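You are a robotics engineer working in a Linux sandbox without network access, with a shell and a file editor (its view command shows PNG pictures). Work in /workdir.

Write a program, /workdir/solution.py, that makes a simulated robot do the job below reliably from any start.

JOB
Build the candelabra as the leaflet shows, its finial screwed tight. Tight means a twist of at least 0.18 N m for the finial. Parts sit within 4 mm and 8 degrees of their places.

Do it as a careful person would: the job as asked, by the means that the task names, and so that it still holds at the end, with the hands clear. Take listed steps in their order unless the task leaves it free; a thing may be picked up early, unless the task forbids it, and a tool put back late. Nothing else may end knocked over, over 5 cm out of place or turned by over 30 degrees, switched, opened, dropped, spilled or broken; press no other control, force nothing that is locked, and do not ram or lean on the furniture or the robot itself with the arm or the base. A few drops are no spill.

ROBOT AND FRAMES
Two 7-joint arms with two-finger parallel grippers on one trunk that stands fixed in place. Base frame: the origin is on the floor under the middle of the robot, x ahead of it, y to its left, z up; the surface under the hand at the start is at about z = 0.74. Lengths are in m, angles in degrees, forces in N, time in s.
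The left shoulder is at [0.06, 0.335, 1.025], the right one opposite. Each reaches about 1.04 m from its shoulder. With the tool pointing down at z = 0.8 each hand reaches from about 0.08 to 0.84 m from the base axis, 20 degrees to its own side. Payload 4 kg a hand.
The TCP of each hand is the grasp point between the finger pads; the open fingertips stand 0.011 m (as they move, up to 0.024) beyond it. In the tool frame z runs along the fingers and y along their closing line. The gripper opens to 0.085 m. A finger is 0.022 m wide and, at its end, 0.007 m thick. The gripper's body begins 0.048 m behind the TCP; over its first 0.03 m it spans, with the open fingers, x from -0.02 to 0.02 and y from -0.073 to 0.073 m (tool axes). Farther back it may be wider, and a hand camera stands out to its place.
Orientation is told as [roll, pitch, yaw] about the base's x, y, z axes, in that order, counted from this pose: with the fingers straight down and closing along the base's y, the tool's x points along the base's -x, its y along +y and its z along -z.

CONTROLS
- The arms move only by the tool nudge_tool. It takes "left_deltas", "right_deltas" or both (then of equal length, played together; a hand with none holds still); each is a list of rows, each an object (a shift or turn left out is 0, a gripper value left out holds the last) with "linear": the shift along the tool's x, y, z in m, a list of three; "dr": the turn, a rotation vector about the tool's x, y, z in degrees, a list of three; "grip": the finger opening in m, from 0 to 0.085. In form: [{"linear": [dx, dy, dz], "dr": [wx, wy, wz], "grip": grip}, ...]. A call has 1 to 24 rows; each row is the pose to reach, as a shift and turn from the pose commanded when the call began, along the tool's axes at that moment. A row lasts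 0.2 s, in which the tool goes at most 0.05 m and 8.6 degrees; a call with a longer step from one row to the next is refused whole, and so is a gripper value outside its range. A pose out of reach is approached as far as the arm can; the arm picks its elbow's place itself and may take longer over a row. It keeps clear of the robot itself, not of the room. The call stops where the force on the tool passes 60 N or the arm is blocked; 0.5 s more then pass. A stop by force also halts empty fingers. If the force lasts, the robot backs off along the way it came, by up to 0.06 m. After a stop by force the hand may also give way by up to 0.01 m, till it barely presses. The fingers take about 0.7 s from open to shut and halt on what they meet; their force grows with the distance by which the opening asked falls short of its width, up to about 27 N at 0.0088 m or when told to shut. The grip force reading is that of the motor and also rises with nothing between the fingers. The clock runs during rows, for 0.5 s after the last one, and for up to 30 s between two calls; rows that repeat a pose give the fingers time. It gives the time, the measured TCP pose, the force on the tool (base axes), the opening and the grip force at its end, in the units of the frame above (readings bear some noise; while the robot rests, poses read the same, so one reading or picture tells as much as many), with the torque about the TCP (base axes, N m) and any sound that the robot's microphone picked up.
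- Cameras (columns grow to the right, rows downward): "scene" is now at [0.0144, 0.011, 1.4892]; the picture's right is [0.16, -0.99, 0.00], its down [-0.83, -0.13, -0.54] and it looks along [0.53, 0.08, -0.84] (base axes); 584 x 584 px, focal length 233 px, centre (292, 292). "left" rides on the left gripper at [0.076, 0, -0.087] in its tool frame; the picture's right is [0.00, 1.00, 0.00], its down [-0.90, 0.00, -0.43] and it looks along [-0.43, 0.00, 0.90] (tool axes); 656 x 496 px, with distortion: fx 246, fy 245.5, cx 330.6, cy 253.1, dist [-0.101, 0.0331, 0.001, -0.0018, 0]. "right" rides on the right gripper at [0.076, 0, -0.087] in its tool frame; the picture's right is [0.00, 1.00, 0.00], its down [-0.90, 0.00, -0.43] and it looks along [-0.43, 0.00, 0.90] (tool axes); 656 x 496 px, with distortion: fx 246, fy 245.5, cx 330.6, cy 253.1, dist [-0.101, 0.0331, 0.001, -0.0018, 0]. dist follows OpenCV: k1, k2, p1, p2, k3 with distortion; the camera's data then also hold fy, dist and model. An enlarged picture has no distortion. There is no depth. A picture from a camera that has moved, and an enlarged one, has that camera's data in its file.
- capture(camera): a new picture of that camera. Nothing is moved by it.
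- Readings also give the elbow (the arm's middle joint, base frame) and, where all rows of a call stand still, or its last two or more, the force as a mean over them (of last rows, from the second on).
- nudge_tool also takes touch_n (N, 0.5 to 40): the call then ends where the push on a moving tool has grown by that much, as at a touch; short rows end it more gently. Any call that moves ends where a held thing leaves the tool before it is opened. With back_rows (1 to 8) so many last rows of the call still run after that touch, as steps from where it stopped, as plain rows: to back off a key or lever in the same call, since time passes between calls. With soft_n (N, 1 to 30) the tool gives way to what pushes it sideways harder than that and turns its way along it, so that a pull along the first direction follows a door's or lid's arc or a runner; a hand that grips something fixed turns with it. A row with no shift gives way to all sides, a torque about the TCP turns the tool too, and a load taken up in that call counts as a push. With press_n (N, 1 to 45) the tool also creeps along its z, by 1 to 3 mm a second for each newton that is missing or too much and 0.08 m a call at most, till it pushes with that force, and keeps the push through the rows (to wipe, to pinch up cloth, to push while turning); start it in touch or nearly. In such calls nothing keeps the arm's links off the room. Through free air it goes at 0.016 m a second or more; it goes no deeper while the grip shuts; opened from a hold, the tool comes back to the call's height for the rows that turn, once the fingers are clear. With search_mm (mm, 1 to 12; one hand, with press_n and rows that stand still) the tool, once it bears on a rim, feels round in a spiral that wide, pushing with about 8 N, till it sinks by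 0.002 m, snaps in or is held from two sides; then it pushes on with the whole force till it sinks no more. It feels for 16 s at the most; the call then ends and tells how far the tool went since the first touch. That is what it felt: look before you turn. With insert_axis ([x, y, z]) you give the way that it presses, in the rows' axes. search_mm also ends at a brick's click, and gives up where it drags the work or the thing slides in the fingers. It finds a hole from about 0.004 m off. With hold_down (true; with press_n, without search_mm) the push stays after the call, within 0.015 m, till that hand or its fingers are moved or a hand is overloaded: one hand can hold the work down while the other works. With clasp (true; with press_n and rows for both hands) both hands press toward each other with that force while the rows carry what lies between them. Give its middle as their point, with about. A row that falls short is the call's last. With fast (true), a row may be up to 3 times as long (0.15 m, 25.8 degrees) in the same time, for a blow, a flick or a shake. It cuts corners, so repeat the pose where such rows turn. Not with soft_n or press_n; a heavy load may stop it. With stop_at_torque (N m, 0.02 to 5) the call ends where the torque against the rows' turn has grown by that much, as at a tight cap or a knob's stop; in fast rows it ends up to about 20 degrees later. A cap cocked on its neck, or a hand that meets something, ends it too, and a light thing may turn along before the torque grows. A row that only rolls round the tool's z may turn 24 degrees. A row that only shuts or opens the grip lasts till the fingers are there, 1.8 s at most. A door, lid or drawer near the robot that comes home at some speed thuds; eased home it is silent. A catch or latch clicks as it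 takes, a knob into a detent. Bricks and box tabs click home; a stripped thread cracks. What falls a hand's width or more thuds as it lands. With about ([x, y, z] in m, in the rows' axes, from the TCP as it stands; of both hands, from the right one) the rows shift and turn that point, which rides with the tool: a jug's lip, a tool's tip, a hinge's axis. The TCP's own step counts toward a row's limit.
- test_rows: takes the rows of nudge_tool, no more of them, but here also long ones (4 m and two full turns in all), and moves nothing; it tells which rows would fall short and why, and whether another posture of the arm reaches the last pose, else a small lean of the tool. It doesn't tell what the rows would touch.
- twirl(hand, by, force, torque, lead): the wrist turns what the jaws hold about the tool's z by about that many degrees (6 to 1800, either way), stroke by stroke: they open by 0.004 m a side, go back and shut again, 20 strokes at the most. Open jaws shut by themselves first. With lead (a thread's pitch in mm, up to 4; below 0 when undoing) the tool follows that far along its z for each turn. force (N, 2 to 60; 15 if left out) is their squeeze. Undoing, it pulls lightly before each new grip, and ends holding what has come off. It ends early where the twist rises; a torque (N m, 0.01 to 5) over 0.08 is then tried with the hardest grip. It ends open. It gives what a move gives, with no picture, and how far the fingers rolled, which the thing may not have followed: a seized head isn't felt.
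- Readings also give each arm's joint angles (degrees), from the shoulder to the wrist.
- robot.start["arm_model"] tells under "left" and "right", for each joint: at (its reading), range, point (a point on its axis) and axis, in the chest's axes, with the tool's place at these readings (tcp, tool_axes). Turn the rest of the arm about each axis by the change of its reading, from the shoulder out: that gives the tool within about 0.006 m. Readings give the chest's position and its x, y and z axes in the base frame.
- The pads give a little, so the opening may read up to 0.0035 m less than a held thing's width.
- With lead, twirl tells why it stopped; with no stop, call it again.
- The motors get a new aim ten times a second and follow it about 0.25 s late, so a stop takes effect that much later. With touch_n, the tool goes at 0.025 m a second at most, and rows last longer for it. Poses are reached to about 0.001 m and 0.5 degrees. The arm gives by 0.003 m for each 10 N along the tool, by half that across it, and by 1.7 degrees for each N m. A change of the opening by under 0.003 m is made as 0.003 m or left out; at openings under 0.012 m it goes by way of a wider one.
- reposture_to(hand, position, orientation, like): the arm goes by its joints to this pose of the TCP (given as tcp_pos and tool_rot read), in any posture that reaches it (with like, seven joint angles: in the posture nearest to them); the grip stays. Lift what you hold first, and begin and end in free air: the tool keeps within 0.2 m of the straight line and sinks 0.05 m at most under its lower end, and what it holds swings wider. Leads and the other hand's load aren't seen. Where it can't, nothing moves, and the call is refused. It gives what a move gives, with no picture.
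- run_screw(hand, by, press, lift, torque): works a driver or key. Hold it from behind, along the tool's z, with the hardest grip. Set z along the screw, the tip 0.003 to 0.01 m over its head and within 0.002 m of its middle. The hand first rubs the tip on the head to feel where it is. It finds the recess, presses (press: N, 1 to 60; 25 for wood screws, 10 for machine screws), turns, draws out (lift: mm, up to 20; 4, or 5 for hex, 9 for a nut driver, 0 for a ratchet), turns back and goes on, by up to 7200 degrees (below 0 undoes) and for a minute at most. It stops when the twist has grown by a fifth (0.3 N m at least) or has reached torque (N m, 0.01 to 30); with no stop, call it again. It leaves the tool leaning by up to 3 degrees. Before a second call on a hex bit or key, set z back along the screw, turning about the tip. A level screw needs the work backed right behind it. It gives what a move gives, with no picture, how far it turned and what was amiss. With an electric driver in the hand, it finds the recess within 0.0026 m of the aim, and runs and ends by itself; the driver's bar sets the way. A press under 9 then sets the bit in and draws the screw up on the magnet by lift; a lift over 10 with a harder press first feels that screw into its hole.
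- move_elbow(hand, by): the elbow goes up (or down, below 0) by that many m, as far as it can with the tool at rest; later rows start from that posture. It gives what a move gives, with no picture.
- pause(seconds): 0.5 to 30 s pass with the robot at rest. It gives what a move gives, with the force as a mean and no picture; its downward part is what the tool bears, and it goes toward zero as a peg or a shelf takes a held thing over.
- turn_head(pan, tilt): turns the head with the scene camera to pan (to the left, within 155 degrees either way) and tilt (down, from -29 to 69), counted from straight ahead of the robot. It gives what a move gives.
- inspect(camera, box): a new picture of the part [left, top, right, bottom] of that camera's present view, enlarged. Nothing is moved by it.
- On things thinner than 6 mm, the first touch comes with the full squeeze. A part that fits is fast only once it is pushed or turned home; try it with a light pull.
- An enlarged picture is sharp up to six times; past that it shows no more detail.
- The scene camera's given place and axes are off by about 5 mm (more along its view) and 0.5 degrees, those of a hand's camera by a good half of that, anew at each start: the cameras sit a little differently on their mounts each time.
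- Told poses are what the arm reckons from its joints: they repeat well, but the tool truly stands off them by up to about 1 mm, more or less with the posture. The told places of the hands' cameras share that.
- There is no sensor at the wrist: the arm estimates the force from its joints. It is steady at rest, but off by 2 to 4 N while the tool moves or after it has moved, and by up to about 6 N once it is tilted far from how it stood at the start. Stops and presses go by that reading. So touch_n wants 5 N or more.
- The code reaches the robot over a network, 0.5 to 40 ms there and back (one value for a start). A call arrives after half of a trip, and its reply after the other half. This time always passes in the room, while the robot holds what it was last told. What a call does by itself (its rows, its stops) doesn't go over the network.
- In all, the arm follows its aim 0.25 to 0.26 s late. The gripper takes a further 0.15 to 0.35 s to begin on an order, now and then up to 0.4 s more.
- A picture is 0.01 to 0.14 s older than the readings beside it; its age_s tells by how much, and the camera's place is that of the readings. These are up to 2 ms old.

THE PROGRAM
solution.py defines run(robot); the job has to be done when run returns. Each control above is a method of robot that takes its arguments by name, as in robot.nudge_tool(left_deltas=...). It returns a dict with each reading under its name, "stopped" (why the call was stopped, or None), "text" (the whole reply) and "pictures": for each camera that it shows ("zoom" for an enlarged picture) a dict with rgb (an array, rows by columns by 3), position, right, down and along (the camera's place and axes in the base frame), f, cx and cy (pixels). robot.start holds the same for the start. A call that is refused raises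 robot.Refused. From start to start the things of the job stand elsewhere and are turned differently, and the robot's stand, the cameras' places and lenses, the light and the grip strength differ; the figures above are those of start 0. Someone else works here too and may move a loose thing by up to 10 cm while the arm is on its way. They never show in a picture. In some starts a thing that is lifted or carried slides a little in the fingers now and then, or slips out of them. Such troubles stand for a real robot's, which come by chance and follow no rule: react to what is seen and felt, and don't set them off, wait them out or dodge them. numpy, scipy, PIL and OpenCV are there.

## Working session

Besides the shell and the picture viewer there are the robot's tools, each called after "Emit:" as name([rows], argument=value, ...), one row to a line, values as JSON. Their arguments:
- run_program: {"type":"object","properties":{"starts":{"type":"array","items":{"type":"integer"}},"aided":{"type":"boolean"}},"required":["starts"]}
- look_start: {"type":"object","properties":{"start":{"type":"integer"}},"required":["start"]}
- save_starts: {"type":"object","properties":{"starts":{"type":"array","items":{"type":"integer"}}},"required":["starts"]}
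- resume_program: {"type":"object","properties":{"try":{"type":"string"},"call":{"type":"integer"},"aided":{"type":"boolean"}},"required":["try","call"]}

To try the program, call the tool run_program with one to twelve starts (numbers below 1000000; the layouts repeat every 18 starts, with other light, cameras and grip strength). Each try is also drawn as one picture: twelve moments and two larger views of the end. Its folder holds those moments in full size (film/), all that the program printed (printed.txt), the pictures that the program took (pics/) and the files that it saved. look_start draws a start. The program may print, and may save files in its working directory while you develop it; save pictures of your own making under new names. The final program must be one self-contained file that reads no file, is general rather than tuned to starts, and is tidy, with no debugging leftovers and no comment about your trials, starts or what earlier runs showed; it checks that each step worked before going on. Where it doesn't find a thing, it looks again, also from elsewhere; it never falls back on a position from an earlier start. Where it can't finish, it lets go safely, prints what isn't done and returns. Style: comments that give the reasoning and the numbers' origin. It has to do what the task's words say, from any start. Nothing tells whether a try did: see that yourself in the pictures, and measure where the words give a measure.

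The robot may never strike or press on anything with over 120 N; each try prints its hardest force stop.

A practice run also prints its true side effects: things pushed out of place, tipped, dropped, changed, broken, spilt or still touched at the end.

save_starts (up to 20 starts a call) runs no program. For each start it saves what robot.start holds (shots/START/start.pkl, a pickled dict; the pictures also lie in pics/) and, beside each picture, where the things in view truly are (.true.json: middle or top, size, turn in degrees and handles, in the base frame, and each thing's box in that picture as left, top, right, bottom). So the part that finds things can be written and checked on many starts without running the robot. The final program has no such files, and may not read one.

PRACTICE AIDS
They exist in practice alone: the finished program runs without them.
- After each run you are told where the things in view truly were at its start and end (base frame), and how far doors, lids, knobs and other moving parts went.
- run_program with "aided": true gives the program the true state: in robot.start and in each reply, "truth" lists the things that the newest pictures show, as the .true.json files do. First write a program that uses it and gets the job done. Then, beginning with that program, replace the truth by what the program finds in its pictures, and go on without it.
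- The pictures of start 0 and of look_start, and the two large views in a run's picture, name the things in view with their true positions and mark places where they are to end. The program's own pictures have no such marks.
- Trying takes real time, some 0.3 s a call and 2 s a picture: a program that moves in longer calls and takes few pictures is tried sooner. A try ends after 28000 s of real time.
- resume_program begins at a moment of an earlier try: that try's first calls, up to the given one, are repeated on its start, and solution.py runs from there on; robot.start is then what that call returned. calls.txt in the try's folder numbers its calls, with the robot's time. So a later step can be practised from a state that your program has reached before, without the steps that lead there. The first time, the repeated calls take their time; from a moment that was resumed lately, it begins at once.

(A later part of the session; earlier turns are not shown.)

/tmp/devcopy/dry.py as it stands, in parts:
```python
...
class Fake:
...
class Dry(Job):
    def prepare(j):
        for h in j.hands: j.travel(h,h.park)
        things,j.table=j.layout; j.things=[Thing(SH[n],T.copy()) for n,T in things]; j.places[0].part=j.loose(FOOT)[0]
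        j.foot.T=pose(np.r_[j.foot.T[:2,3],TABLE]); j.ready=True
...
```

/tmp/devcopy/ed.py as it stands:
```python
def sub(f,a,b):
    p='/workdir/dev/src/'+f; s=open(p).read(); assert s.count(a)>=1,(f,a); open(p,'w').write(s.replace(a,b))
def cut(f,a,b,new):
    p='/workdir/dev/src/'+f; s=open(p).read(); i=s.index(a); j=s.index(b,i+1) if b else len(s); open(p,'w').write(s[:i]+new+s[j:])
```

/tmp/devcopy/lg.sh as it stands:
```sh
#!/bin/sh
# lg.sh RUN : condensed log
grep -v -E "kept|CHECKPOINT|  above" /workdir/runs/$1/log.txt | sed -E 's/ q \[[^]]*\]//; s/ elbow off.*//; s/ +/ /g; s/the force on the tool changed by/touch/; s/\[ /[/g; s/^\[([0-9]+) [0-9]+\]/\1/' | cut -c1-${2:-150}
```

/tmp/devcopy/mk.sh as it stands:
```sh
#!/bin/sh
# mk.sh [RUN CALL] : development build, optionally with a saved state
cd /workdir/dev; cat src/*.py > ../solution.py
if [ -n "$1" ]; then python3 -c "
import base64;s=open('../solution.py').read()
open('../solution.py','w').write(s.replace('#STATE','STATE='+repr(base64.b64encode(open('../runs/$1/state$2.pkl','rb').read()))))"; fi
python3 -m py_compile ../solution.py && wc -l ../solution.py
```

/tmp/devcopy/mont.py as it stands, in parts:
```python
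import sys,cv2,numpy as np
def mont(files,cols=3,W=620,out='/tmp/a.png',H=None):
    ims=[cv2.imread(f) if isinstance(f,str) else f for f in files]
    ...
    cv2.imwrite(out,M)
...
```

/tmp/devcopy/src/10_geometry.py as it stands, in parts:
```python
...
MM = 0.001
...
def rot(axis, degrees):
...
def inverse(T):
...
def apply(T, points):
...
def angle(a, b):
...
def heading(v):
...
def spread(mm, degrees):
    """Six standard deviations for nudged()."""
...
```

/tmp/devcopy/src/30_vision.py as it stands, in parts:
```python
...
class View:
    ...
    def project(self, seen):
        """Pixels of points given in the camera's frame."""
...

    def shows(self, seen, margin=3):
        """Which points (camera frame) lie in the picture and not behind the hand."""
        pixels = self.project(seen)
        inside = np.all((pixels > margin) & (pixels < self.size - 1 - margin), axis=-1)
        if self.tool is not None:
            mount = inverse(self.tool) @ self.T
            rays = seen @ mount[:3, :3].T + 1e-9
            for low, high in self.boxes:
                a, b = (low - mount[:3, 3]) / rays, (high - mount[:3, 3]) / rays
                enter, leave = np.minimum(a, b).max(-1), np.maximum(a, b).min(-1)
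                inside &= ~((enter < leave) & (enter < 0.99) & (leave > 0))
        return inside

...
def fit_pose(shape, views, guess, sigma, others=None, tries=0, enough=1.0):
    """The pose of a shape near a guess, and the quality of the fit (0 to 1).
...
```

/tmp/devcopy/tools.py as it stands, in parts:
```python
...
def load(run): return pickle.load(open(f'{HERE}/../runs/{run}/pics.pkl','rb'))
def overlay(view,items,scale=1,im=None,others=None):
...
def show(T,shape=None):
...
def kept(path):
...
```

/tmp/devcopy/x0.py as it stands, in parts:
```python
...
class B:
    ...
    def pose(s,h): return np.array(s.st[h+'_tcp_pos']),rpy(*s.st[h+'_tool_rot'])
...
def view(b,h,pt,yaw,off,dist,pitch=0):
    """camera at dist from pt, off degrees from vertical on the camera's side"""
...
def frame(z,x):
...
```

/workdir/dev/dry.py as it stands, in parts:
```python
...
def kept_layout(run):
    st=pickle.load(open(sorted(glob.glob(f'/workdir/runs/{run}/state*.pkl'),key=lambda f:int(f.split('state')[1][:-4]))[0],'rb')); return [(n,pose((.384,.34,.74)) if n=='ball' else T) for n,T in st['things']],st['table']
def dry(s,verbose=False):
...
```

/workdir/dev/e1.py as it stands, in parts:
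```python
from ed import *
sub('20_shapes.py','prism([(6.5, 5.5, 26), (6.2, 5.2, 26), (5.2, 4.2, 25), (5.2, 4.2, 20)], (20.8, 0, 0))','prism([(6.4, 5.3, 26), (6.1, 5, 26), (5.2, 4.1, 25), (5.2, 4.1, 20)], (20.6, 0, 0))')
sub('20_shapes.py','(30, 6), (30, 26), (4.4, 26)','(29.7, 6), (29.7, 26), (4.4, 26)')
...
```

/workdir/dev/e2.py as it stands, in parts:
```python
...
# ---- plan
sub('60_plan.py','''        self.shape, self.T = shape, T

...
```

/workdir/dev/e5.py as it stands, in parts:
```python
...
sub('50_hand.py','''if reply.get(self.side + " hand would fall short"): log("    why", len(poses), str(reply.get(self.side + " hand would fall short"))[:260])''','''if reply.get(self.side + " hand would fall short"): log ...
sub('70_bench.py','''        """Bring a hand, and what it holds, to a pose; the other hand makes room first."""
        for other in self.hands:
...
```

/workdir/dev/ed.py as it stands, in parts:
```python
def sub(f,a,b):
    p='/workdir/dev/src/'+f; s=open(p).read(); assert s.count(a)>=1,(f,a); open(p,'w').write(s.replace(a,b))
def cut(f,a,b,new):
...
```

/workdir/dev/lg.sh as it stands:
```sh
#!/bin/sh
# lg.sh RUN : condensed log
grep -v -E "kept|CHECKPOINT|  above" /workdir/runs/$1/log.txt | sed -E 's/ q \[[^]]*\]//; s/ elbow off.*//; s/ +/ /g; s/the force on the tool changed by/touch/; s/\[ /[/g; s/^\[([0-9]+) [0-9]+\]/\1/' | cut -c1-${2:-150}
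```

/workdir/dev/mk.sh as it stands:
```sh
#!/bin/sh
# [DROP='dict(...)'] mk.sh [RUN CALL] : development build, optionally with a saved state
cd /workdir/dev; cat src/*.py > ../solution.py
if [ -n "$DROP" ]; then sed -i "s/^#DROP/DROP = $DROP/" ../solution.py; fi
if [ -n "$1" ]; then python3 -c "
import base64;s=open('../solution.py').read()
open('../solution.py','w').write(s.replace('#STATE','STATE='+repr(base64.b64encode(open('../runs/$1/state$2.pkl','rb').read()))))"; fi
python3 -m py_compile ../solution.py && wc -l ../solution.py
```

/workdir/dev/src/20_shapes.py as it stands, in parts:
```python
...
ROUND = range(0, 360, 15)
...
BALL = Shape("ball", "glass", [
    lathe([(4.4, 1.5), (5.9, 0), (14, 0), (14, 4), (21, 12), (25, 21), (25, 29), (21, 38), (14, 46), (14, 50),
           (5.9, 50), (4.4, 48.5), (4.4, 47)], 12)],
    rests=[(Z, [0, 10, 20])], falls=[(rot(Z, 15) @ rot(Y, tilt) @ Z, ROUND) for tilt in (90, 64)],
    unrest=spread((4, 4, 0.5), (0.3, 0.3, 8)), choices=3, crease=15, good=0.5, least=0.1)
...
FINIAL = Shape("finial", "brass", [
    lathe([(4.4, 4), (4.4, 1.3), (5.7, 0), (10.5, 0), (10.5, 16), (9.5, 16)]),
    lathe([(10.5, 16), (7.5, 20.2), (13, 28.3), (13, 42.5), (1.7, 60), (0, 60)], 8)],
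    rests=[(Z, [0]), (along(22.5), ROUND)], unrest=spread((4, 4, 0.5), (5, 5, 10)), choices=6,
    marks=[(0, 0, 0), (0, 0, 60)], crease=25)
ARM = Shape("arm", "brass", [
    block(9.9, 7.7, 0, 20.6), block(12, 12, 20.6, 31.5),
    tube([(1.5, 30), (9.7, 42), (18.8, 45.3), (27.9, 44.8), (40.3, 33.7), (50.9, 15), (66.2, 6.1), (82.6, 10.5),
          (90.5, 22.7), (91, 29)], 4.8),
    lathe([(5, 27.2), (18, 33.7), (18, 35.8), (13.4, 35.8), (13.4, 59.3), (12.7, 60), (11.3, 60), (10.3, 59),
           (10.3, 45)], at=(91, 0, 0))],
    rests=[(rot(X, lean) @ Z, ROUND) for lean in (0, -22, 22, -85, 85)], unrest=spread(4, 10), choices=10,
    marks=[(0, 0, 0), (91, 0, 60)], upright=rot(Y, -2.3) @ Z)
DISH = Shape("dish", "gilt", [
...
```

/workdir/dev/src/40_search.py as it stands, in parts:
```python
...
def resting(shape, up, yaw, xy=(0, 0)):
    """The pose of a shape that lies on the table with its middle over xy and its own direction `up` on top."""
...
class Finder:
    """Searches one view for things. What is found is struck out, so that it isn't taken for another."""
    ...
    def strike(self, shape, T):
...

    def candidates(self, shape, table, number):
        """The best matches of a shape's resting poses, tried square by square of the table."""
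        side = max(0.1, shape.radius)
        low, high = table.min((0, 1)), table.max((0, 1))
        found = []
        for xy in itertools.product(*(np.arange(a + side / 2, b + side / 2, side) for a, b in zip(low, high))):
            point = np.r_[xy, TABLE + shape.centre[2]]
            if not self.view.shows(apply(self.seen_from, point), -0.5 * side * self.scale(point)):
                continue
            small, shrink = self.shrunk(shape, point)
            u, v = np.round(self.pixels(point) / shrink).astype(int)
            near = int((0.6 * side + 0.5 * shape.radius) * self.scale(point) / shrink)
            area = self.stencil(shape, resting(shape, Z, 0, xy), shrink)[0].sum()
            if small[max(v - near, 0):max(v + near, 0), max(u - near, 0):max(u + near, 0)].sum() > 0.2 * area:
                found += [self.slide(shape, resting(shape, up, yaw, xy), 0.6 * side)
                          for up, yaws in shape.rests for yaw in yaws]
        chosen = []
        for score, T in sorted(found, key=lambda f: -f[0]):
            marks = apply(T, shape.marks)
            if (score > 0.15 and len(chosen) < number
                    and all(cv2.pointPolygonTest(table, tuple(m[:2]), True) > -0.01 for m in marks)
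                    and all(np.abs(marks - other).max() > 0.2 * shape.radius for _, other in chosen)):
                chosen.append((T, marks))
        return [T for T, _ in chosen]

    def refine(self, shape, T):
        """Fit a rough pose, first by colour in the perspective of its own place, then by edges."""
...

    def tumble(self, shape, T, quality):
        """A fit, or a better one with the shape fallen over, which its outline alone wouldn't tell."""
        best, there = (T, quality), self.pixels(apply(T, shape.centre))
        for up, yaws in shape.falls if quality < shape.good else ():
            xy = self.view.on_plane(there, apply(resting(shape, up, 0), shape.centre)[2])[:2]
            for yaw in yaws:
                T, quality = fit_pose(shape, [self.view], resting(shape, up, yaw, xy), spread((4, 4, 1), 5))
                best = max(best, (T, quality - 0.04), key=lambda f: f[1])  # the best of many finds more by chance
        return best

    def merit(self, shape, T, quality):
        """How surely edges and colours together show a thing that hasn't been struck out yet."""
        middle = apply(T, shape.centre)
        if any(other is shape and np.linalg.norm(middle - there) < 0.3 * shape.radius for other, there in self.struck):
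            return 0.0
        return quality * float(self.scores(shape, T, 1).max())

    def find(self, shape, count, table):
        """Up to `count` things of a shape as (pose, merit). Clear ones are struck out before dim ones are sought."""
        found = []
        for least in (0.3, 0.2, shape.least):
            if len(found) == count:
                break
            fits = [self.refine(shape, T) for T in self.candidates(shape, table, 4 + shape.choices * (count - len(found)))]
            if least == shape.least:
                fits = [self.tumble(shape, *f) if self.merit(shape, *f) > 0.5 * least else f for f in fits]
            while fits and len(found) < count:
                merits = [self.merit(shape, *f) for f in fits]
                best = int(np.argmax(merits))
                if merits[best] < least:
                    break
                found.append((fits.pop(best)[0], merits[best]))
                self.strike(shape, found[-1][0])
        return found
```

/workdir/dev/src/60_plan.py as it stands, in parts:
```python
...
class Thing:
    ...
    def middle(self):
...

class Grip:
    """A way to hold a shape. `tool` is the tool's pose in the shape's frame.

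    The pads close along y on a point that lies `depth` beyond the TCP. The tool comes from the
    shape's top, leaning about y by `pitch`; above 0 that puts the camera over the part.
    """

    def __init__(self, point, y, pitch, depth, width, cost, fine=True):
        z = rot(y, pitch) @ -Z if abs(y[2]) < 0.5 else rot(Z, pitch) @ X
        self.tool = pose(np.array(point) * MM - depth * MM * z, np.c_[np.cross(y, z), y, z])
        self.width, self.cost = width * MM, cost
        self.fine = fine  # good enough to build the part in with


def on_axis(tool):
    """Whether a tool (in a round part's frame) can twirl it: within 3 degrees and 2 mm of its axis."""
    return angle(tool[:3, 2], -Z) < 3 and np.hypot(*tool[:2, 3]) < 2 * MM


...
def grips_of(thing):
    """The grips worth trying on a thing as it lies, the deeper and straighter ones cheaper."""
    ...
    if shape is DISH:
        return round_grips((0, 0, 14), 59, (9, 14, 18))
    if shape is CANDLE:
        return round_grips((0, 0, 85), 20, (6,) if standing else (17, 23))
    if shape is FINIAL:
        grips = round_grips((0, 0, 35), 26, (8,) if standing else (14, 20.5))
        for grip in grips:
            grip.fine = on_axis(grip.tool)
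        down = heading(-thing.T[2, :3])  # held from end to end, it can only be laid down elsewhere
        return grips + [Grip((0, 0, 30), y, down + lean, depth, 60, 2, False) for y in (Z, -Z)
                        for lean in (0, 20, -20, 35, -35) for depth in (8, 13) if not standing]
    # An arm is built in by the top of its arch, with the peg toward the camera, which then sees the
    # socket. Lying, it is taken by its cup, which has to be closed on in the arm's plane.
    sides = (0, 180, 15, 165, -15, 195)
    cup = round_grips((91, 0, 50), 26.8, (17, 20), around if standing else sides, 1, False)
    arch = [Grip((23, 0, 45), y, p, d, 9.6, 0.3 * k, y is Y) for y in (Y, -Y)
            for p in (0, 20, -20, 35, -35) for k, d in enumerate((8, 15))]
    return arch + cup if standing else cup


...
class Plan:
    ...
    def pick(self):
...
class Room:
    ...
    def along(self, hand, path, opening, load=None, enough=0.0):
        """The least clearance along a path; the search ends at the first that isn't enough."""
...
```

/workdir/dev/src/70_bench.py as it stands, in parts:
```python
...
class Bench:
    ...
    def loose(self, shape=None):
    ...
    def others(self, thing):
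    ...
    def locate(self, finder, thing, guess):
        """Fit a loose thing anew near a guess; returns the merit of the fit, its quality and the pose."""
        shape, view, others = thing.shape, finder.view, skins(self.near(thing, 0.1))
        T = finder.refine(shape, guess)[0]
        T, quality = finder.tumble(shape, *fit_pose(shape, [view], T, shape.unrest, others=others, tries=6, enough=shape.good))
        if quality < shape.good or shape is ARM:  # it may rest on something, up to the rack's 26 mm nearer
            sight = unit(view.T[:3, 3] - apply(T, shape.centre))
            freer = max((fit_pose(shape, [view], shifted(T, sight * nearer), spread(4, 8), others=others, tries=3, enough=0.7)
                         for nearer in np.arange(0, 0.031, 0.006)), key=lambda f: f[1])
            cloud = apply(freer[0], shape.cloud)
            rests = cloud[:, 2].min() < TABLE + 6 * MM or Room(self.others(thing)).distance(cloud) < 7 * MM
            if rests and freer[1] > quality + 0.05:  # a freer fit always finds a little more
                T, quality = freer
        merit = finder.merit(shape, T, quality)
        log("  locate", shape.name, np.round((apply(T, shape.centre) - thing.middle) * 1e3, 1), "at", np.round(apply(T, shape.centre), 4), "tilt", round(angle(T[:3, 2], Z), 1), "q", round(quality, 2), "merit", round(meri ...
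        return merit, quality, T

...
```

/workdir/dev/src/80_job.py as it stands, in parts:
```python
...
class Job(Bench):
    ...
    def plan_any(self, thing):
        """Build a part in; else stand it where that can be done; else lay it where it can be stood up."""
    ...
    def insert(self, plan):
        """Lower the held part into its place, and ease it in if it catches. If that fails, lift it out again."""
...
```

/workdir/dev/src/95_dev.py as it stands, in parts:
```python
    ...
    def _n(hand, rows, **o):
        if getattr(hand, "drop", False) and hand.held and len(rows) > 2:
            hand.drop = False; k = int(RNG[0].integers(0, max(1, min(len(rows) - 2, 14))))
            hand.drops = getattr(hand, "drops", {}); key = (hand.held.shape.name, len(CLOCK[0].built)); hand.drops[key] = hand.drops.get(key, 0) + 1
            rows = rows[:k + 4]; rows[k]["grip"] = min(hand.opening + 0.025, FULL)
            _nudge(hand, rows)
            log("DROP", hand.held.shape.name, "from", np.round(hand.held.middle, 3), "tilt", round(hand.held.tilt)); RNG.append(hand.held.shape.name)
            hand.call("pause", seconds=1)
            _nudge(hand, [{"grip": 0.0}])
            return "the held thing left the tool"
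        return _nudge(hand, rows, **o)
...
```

```bash
cd /workdir; for s in 50 2 3 7; do echo == $s; dev/lg.sh 035_start$s 210 | grep -E "DROP|LANDED|TWIRL 0.(45|18)" | sed -E 's/the twist.*for/TQ/' | cut -c1-170; done;  dev/lg.sh 035_start50 140 | grep -v found | tail -22
```

```text
== 50
131 DROP hub from [0.607 0.246 0.942] tilt 0
143 LANDED hub [([0.611, 0.315, 0.753], 0)]
214 DROP finial from [0.635 0.266 0.893] tilt 32
226 LANDED finial [([0.748, 0.324, 0.753], 85)]
578 TWIRL 0.45 90.0 None [0.5673 0.0991 0.9193]
590 TWIRL 0.18 2.0 TQ [0.5675 0.0994 0.9197]
624 DROP arm from [0.631 0.014 0.926] tilt 1
638 LANDED arm [([0.493, -0.226, 0.769], 7), ([0.56, -0.122, 0.778], 1), ([0.668, -0.168, 0.772], 2), ([0.652, 0.056, 0.754], 101)]
774 DROP arm from [0.491 0.011 0.924] tilt 0
786 LANDED arm [([0.493, -0.226, 0.769], 7), ([0.487, 0.01, 0.757], 101), ([0.667, -0.168, 0.772], 2), ([0.652, 0.056, 0.754], 101)]
== 2
136 DROP hub from [0.462 0.073 0.922] tilt 0
151 LANDED hub [([0.179, 0.009, 0.059], 180)]
== 3
145 DROP hub from [0.423 0.014 0.941] tilt 0
157 LANDED hub [([0.409, 0.171, 0.753], 0)]
201 DROP hub from [0.48 -0.028 0.922] tilt 0
214 LANDED hub [([0.59, 0.131, 0.753], 0)]
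268 DROP hub from [0.551 0.098 0.91 ] tilt 0
281 LANDED hub [([0.581, 0.135, 0.753], 0)]
597 TWIRL 0.45 1.0 TQ [4.530e-01 -5.000e-04 9.223e-01]
609 TWIRL 0.18 0.0 TQ [4.534e-01 -6.000e-04 9.224e-01]
630 DROP arm from [0.436 -0.056 0.99 ] tilt 0
644 LANDED arm [([0.273, -0.189, 0.768], 3), ([0.588, -0.278, 0.768], 3), ([0.289, -0.017, 0.768], 3), ([0.643, -0.122, 0.753], 90)]
806 DROP arm from [0.345 -0.102 0.916] tilt 1
817 LANDED arm [([0.304, 0.016, 0.013], 90), ([0.588, -0.278, 0.768], 3), ([0.522, -0.45, 0.753], 90)]
== 7
198 DROP hub from [0.461 0.467 0.885] tilt 0
209 LANDED hub [([0.5, 0.479, 0.753], 0)]
256 DROP hub from [0.549 0.241 0.939] tilt 0
267 LANDED hub [([0.608, 0.358, 0.753], 0)]
347 DROP finial from [0.641 -0.121 0.787] tilt 89
358 LANDED finial [([0.646, -0.159, 0.753], 90)]
459 DROP finial from [0.632 0.182 0.823] tilt 47
470 LANDED finial [([0.547, 0.204, 0.753], 85)]
514 DROP finial from [0.608 0.311 0.829] tilt 54
524 LANDED finial [([0.737, 0.35, 0.753], 90)]
578 DROP finial from [0.67 0.39 0.787] tilt 90
588 LANDED finial [([0.674, 0.402, 0.753], 90)]
871 TWIRL 0.45 1.0 TQ [0.5098 0.0451 0.9384]
882 TWIRL 0.18 0.0 TQ [0.5097 0.0446 0.9386]
904 DROP arm from [0.399 -0.003 0.908] tilt 0
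916 LANDED arm [([0.418, -0.2, 0.773], 3), ([0.689, 0.009, 0.768], 3), ([0.388, 0.029, 0.757], 82), ([0.567, -0.383, 0.768], 3)]
976 DROP arm from [0.403 -0.072 0.855] tilt 66
989 LANDED arm [([0.418, -0.2, 0.773], 3), ([0.689, 0.009, 0.768], 3), ([0.383, 0.008, 0.753], 90), ([0.567, -0.383, 0.768], 3)]
1092 DROP arm from [0.576 -0.047 0.929] tilt 0
1106 LANDED arm [([0.418, -0.2, 0.773], 3), ([0.597, -0.041, 0.753], 90), ([0.459, -0.421, 0.768], 3), ([0.567, -0.383, 0.768], 3)]
1172 DROP arm from [0.574 -0.09 0.867] tilt 73
1186 LANDED arm [([0.418, -0.2, 0.773], 3), ([0.712, -0.117, 0.753], 90), ([0.459, -0.421, 0.768], 3), ([0.567, -0.383, 0.768], 3)]
1250 DROP arm from [0.419 -0.019 0.929] tilt 0
1262 LANDED arm [([0.446, -0.052, 0.758], 78), ([0.712, -0.117, 0.753], 90), ([0.459, -0.421, 0.768], 3), ([0.567, -0.383, 0.768], 3)]
1412 DROP arm from [0.518 -0.17 0.877] tilt 1
1422 LANDED arm [([0.712, -0.117, 0.753], 90), ([0.459, -0.421, 0.768], 3), ([0.577, -0.26, 0.756], 81)]
1546 DROP arm from [0.615 -0.324 0.845] tilt 2
1558 LANDED arm [([0.712, -0.117, 0.753], 90), ([0.645, -0.356, 0.753], 83)]
1618 DROP arm from [0.65 -0.389 0.857] tilt 19
1629 LANDED arm [([0.712, -0.117, 0.753], 90), ([0.656, -0.321, 0.753], 90)]
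1795 DROP arm from [0.654 -0.229 0.889] tilt 93
1807 LANDED arm [([0.651, -0.175, 0.753], 90)]
1894 DROP arm from [0.616 0.196 0.919] tilt 1
1907 LANDED arm [([0.616, 0.237, 0.765], 46)]
1666 correcting [1.3 1.7 -2.1] 0.2
1672 base foot [-0. 0.1 0. ] 0.0 at [0.5663 0.1005 0.74 ] q 0.89
1672 turn 0.57 0.0
1672 seated arm [-0.6 1. -0.8] 1.3 q 0.67 
1672 seated arm [1. 0.3 0.4] 0.5 q 0.65 
1672 seated arm [0.1 -0.5 0.3] 0.6 q 0.7 
1672 seated finial [0.5 -0.8 -1.1] 1.1 q 0.6 
1672 seated arm [0.3 -2.2 -0.9] 0.5 q 0.06 (empty)
1691 plan arm left tilt 18 18 roll 3 17 open 0.036 0.036 cost 4.77 to [0.426 -0.181 0.752] False rise 0.012
1699 locate arm [-2.2 -0.9 -3.4] at [0.6508 0.0561 0.7518] tilt 100.9 q 0.63 merit 0.46
1699 TROUBLE the arm can't be taken as it lies
1709 foot still? [0.3 -1. 0.5] 0.71
1724 base foot [0.2 -0. 0. ] 0.0 at [0.5664 0.1005 0.74 ] q 0.9
1724 turn 0.57 0.0
1724 seated arm [-0.6 1.1 -0.7] 1.2 q 0.68 
1724 seated arm [1. 0.3 0.4] 0.7 q 0.64 
1724 seated arm [0.1 -0.4 0.3] 0.5 q 0.71 
1724 seated finial [0.4 -0.3 -0.9] 0.3 q 0.64 
1724 seated arm [0.6 -3.2 -0.4] 0.5 q 0.07 (empty)
1742 plan arm left tilt 15 15 roll 7 17 open 0.045 0.045 cost 4.93 to [0.43 -0.18 0.756] False rise 0.008
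1750 locate arm [-2.2 -0.8 -5.6] at [0.6511 0.0563 0.7517] tilt 100.9 q 0.64 merit 0.49
1750 TROUBLE the arm can't be taken as it lies
```

```bash
cd /workdir; dev/lg.sh 035_start7 170 | awk '$1>1890 && $1<2080' | grep -E "found arm|locate|TROUBLE|plan" | head -14; python3 dev/mont.py 3 520 $(ls runs/035_start7/*look_arm.jpg | tail -2) $(ls runs/035_start50/*look_arm.jpg | tail -1)
```

```text
1896 TROUBLE the left hand didn't arrive: the held thing left the tool
1922 found arm []
1946 found arm [([0.564, -0.296, 0.769], 0.16)]
1946 plan arm left tilt 28 20 roll -94 -127 open 0.028 0.028 cost 1.32 to [0.528 0.057 0.856] True rise 0.012
1960 locate arm [25.7 -6.8 2. ] at [0.5893 -0.3026 0.7714] tilt 34.1 q 0.17 merit 0.0
1960 TROUBLE the arm isn't where it was
1986 found arm []
2017 found arm []
2025 found arm [([0.665, 0.287, 0.769], 0.28)]
2025 plan arm left tilt 24 0 roll -11 -114 open 0.028 0.028 cost 0.6 to [0.528 0.057 0.856] True rise 0.024
2035 locate arm [-3.6 8. 18.6] at [0.6616 0.2952 0.7875] tilt 43.3 q 0.33 merit 0.1
2035 TROUBLE the arm isn't where it was
2057 found arm []
```

View /tmp/a.png

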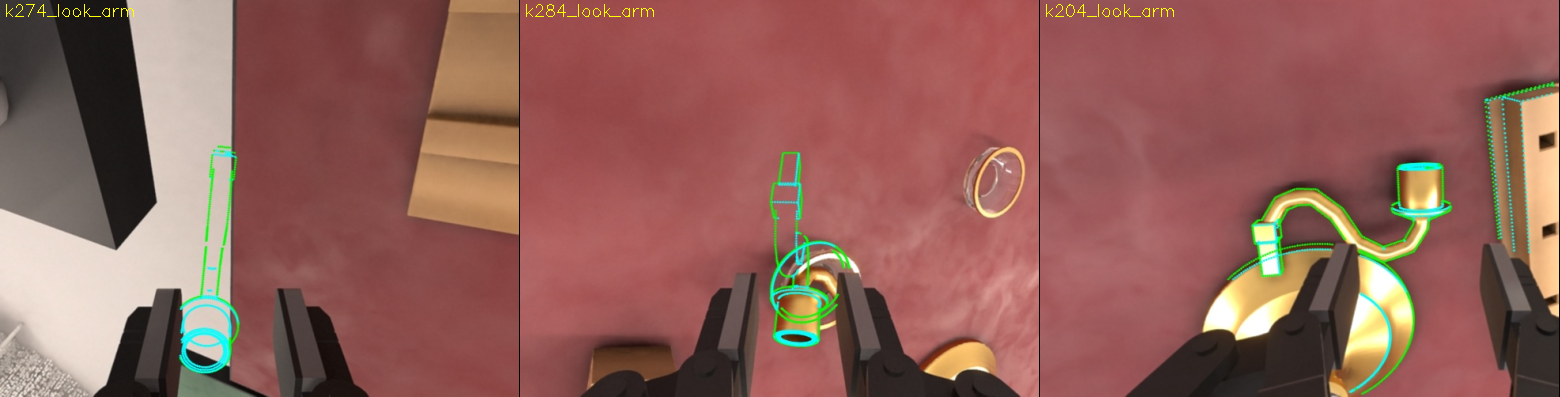

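```bash
cd /workdir/dev; cat > /tmp/e.py <<'EOF'
from ed import *
cut('60_plan.py','class Grip:','def on_axis','''class Grip:
    """A way to hold a shape. `tool` is the tool's pose in the shape's frame.

    The pads close along y on a point that lies `depth` beyond the TCP. The tool points along z,
    leaning about y by `pitch`; above 0 that puts the camera over the part.
    """

    def __init__(self, point, y, pitch, depth, width, cost, fine=True, z=-Z):
        z = rot(y, pitch) @ z
        self.tool = pose(np.array(point) * MM - depth * MM * z, np.c_[np.cross(y, z), y, z])
        self.width, self.cost = width * MM, cost
        self.fine = fine  # good enough to build the part in with


''')
sub('60_plan.py','''        down = heading(-thing.T[2, :3])  # held from end to end, it can only be laid down elsewhere
        return grips + [Grip((0, 0, 30), y, down + lean, depth, 60, 2, False) for y in (Z, -Z)
                        for lean in (0, 20, -20, 35, -35) for depth in (8, 13) if not standing]''','''        # Held from end to end, it can only be laid down elsewhere.
        return grips + [Grip((0, 0, 30), y, lean, depth, 60, 2, False, along(level + 90)) for y in (Z, -Z)
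                        for lean in (0, 20, -20, 35, -35) for depth in (8, 13) if not standing]''')
sub('60_plan.py','''    return arch + cup if standing else cup
''','''    if standing:
        return arch + cup
    # Where its cup is hemmed in, it can still be drawn out by its bar, which runs at these slopes.
    down = -np.sign(thing.T[2, 1]) * Y
    return cup + [Grip((x, 0, z), rot(Y, slope + half) @ Z, p, d, 10, 3, False, down)
                  for x, z, slope in ((45.6, 24.3, 60), (58.5, 10.5, 30), (74.4, 8.3, -15), (23, 45, 0))
                  for half in (0, 180) for p in (0, 25, -25, 45, -45) for d in (17, 21)]
''')
sub('20_shapes.py','''    marks=[(0, 0, 0), (91, 0, 60)], upright=rot(Y, -2.3) @ Z)''','''    falls=[(rot(X, lean) @ Z, ROUND) for lean in (-45, 45, -65, 65, -110, 110)],
    marks=[(0, 0, 0), (91, 0, 60)], upright=rot(Y, -2.3) @ Z)''')
sub('40_search.py','''    def candidates(self, shape, table, number):
        """The best matches of a shape's resting poses, tried square by square of the table."""''','''    def candidates(self, shape, rests, table, number):
        """The best matches of a shape in some resting poses, tried square by square of the table."""''')
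sub('40_search.py','''                          for up, yaws in shape.rests for yaw in yaws]''','''                          for up, yaws in rests for yaw in yaws]''')
cut('40_search.py','    def tumble(','    def merit(','''    def tumble(self, T, quality):
        """A fit of the ball, or a better one with it fallen over: its silhouette is round either way."""
        best, xy = (T, quality), apply(T, BALL.centre)[:2]
        for up, yaws in BALL.falls if quality < BALL.good else ():
            for yaw in yaws:
                T, quality = fit_pose(BALL, [self.view], resting(BALL, up, yaw, xy), spread((4, 4, 1), 5))
                best = max(best, (T, quality - 0.04), key=lambda f: f[1])  # the best of many finds more by chance
        return best

''')
cut('40_search.py','    def find(self',None,'''    def find(self, shape, count, table):
        """Up to `count` things of a shape as (pose, merit).

        Clear ones are struck out before dim ones are sought, and fallen ones are sought last.
        """
        found = []
        for least, rests in ((0.3, shape.rests), (0.2, shape.rests), (shape.least, [*shape.rests, *shape.falls])):
            if len(found) == count:
                break
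            number = 4 + shape.choices * (count - len(found))
            fits = [self.refine(shape, T) for T in self.candidates(shape, shape.rests if shape is BALL else rests, table, number)]
            if shape is BALL and rests is not shape.rests:
                fits = [self.tumble(*f) if self.merit(shape, *f) > 0.5 * least else f for f in fits]
            while fits and len(found) < count:
                merits = [self.merit(shape, *f) for f in fits]
                best = int(np.argmax(merits))
                if merits[best] < least:
                    break
                found.append((fits.pop(best)[0], merits[best]))
                self.strike(shape, found[-1][0])
        return found
''')
sub('70_bench.py','''        T, quality = finder.tumble(shape, *fit_pose(shape, [view], T, shape.unrest, others=others, tries=6, enough=shape.good))
''','''        T, quality = fit_pose(shape, [view], T, shape.unrest, others=others, tries=6, enough=shape.good)
        if shape is BALL:
            T, quality = finder.tumble(T, quality)
''')
EOF
PYTHONPATH=.:$PYTHONPATH python3 /tmp/e.py; cat > /tmp/t.py <<'EOF'
import sys; sys.path.insert(0,'/workdir/dev')
from tools import *
f=Thing(FINIAL,resting(FINIAL,along(22.5),40,(.5,0))); print(np.round([(f.T@g.tool)[:3,2] for g in grips_of(f) if g.width>0.05][:2],2))
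st=pickle.load(open(sorted(glob.glob('/workdir/runs/035_start7/state*.pkl'))[0],'rb')); table=st['table']
ims=[]
fs=[f for f in sorted(glob.glob('/workdir/runs/035_start7/k*.pkl')) if ('head' in f or 'sweep' in f) and int(f.split('/k')[1][:3])>=195]
for f in fs[:26]:
    v,items,things=kept(f); 
    if not v.shows(apply(inverse(v.T),np.array([.616,.237,.765]))): continue
    fi=Finder(v,table); t0=time.time()
    for t in things:
        if not (t.shape is ARM and t.middle[2]<0.85): fi.strike(t.shape,t.T)
    r=fi.find(ARM,1,table); print(f[-15:],[(show(T,ARM),round(m,2)) for T,m in r],round(time.time()-t0,1))
    u,w=v.project(apply(inverse(v.T),np.array([.616,.237,.765]))).astype(int); im=overlay(v,[(ARM,T) for T,m in r],2)[max(2*w-250,0):2*w+250,max(2*u-250,0):2*u+250]; n=f'/tmp/b{len(ims)}.png'; cv2.imwrite(n,im); ims.append(n)
os.system('python3 /workdir/dev/mont.py 4 380 '+' '.join(ims[:8]))
EOF
python3 /tmp/t.py
```

```text
[[0. 0. 1.]
 [0. 0. 1.]]
/k199_sweep.pkl [('[665.2 287.1 769. ] yaw -160.3 tilt 24.4', 0.28)] 4.7
7/k201_head.pkl [('[617.  238.6 765. ] yaw 69.3 tilt 45.9', 0.26)] 19.7
/k208_sweep.pkl [] 9.7
/k209_sweep.pkl [('[617.9 237.7 763.1] yaw 67.3 tilt 44.9', 0.18)] 8.2
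7/k212_head.pkl [('[617.1 238.7 765. ] yaw 69.3 tilt 45.9', 0.26)] 18.8
/k220_sweep.pkl [('[664.8 287.3 769. ] yaw -158.4 tilt 25.9', 0.31)] 2.1
7/k222_head.pkl [('[617.1 238.7 764.9] yaw 69.3 tilt 45.8', 0.26)] 18.9
/k229_sweep.pkl [] 9.9
/k230_sweep.pkl [] 9.1
7/k233_head.pkl [('[617.  238.6 765. ] yaw 69.3 tilt 45.8', 0.27)] 21.5
/k241_sweep.pkl [('[664.8 287.2 769. ] yaw -160.8 tilt 22.5', 0.29)] 4.7
7/k243_head.pkl [('[617.  238.6 765. ] yaw 69.3 tilt 45.9', 0.26)] 19.5
/k250_sweep.pkl [] 9.4
/k251_sweep.pkl [('[616.3 238.7 765.1] yaw 69.3 tilt 45.6', 0.21)] 7.9
7/k254_head.pkl [('[617.1 238.7 764.9] yaw 69.3 tilt 45.8', 0.26)] 19.6
/k262_sweep.pkl [('[663.9 286.7 768.9] yaw -158.1 tilt 25.6', 0.28)] 4.4
7/k264_head.pkl [('[617.1 238.7 764.9] yaw 69.3 tilt 45.8', 0.26)] 19.6
/k271_sweep.pkl [] 9.8
/k272_sweep.pkl [('[617.9 237.7 763.1] yaw 67.3 tilt 45.2', 0.19)] 8.0
```

View /tmp/a.png

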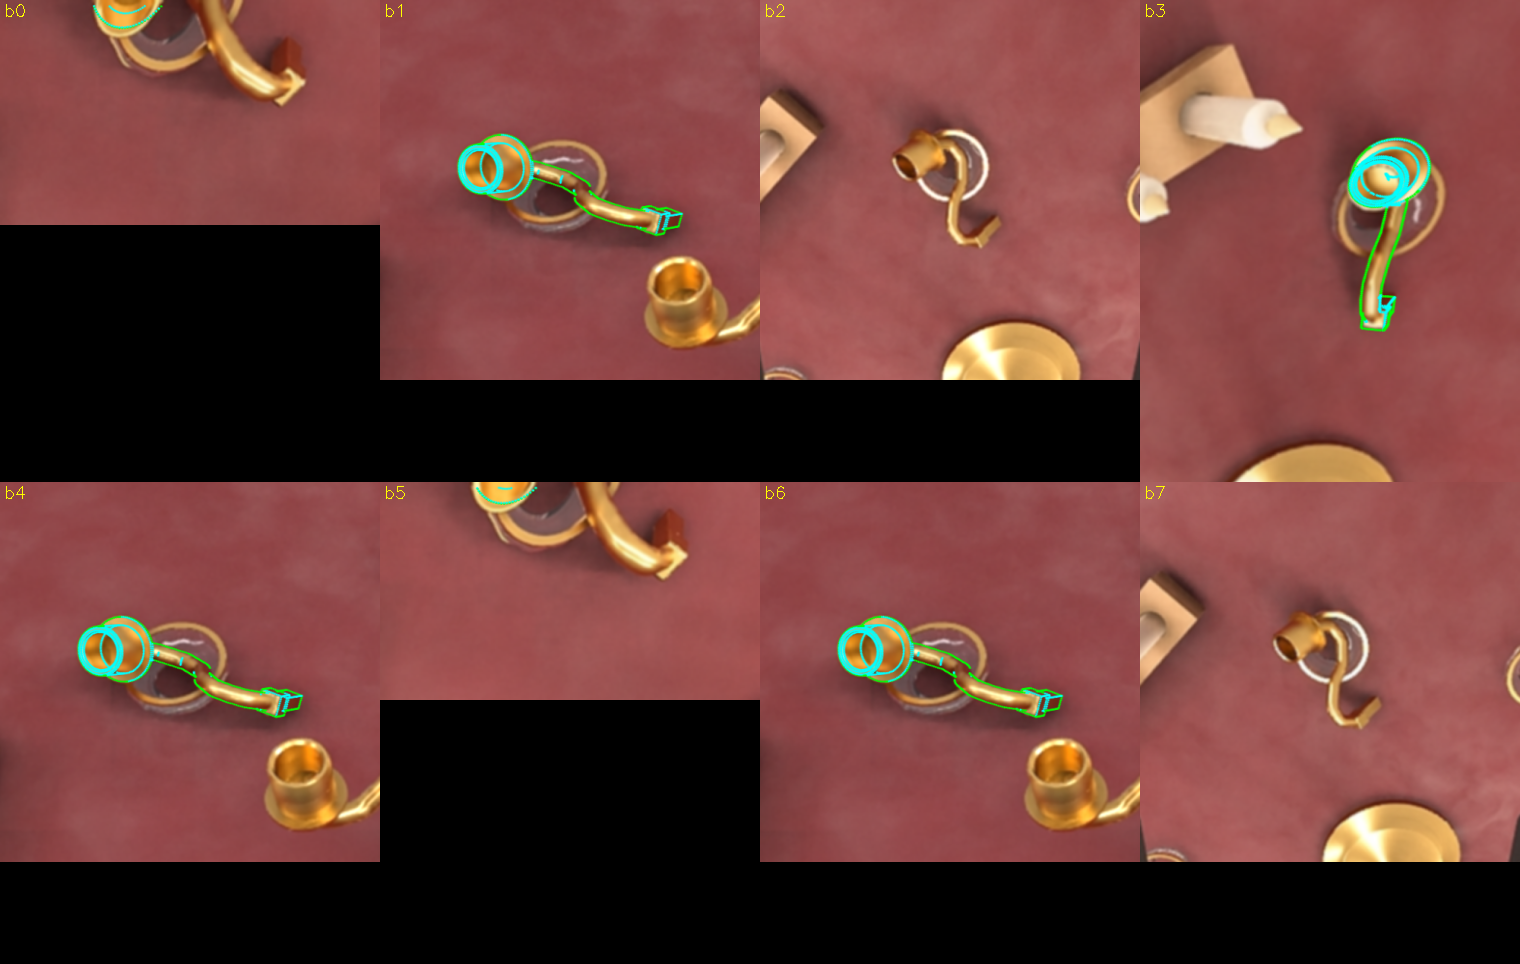

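```bash
cd /workdir/dev; cat > /tmp/e.py <<'EOF'
from ed import *
sub('60_plan.py','along(level + 90)) for y','along(level - 90)) for y')
cut('30_vision.py','    def shows(self','        if self.tool is not None:','''    def frames(self, seen, margin=3):
        """Which points (camera frame) lie in the picture."""
        pixels = self.project(seen)
        return np.all((pixels > margin) & (pixels < self.size - 1 - margin), axis=-1)

    def shows(self, seen, margin=3):
        """Which of them aren't behind the hand, either."""
        inside = self.frames(seen, margin)
''')
sub('40_search.py','''            if (score > 0.15 and len(chosen) < number
''','''            if (score > 0.15 and len(chosen) < number and self.view.frames(apply(self.seen_from, marks)).all()
''')
EOF
PYTHONPATH=.:$PYTHONPATH python3 /tmp/e.py; cat > /tmp/t.py <<'EOF'
import sys; sys.path.insert(0,'/workdir/dev')
from dry import *
tools.log=print; tools.posture_text=lambda h:''
def job(run,k):
    v,items,things=kept(sorted(glob.glob(f'/workdir/runs/{run}/k*look_arm.pkl'))[k])
    st=pickle.load(open(sorted(glob.glob(f'/workdir/runs/{run}/state*.pkl'))[0],'rb'))
    j=Dry(Fake()); j.layout=([(t.shape.name,t.T) for t in things],st['table']); j.prepare()
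    for p in j.places[1:]:
        if p.base.part:
            c=[t for t in j.loose(p.shape) if np.linalg.norm(t.middle-apply(p.T,p.shape.centre))<0.012]
            p.part=c[0] if c else None
    j.tight=True
    return j,items
j,items=job('035_start50',-1); a=j.loose(ARM)[0]; a.T=items[0][1]; print(len(j.built),show(a.T,ARM))
t0=time.time(); p=j.plan_any(a); print(time.time()-t0, p and (p.hand.side,p.cost,p.grip.width,show(p.goal,ARM),angle(p.pick[:3,2],-Z),angle(p.put[:3,2],-Z)))
j,items=job('035_start7',-1); a=j.loose(ARM)[0]; 
v,_,th=kept('/workdir/runs/035_start7/k264_head.pkl'); fi=Finder(v,j.table)
for t in j.others(a): fi.strike(t.shape,t.T)
a.T=fi.find(ARM,1,j.table)[0][0]; print(len(j.built),show(a.T,ARM))
t0=time.time(); p=j.plan_any(a); print(time.time()-t0, p and (p.hand.side,p.cost,p.grip.width,show(p.goal,ARM),angle(p.pick[:3,2],-Z),angle(p.put[:3,2],-Z)))
EOF
python3 /tmp/t.py
```

```text
7 [651.1  56.3 751.7] yaw -96.9 tilt 100.9
4.621764659881592 ('left', np.float64(8.006048347013046), 0.01, '[460. 300. 754.] yaw -52.2 tilt 100.9', np.float64(12.708605774482553), np.float64(12.708605774375624))
7 [617.1 238.7 764.9] yaw 69.3 tilt 45.8
0.7552554607391357 ('left', np.float64(2.4026474665628856), 0.0268, '[700.  420.  769.2] yaw 165.0 tilt 2.3', np.float64(14.928821264735937), np.float64(33.660355505279476))
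```

```bash
cd /workdir; sed -i 's/min(len(rows) - 2, 14)/min(len(rows) - 2, DROP.get(hand.held.shape.name + "_k", 14))/' dev/src/95_dev.py; DROP='dict(ball=0.9,ball_k=2,dish=0.7,candle=0.6)' dev/mk.sh
```

```text
2235 ../solution.py
```

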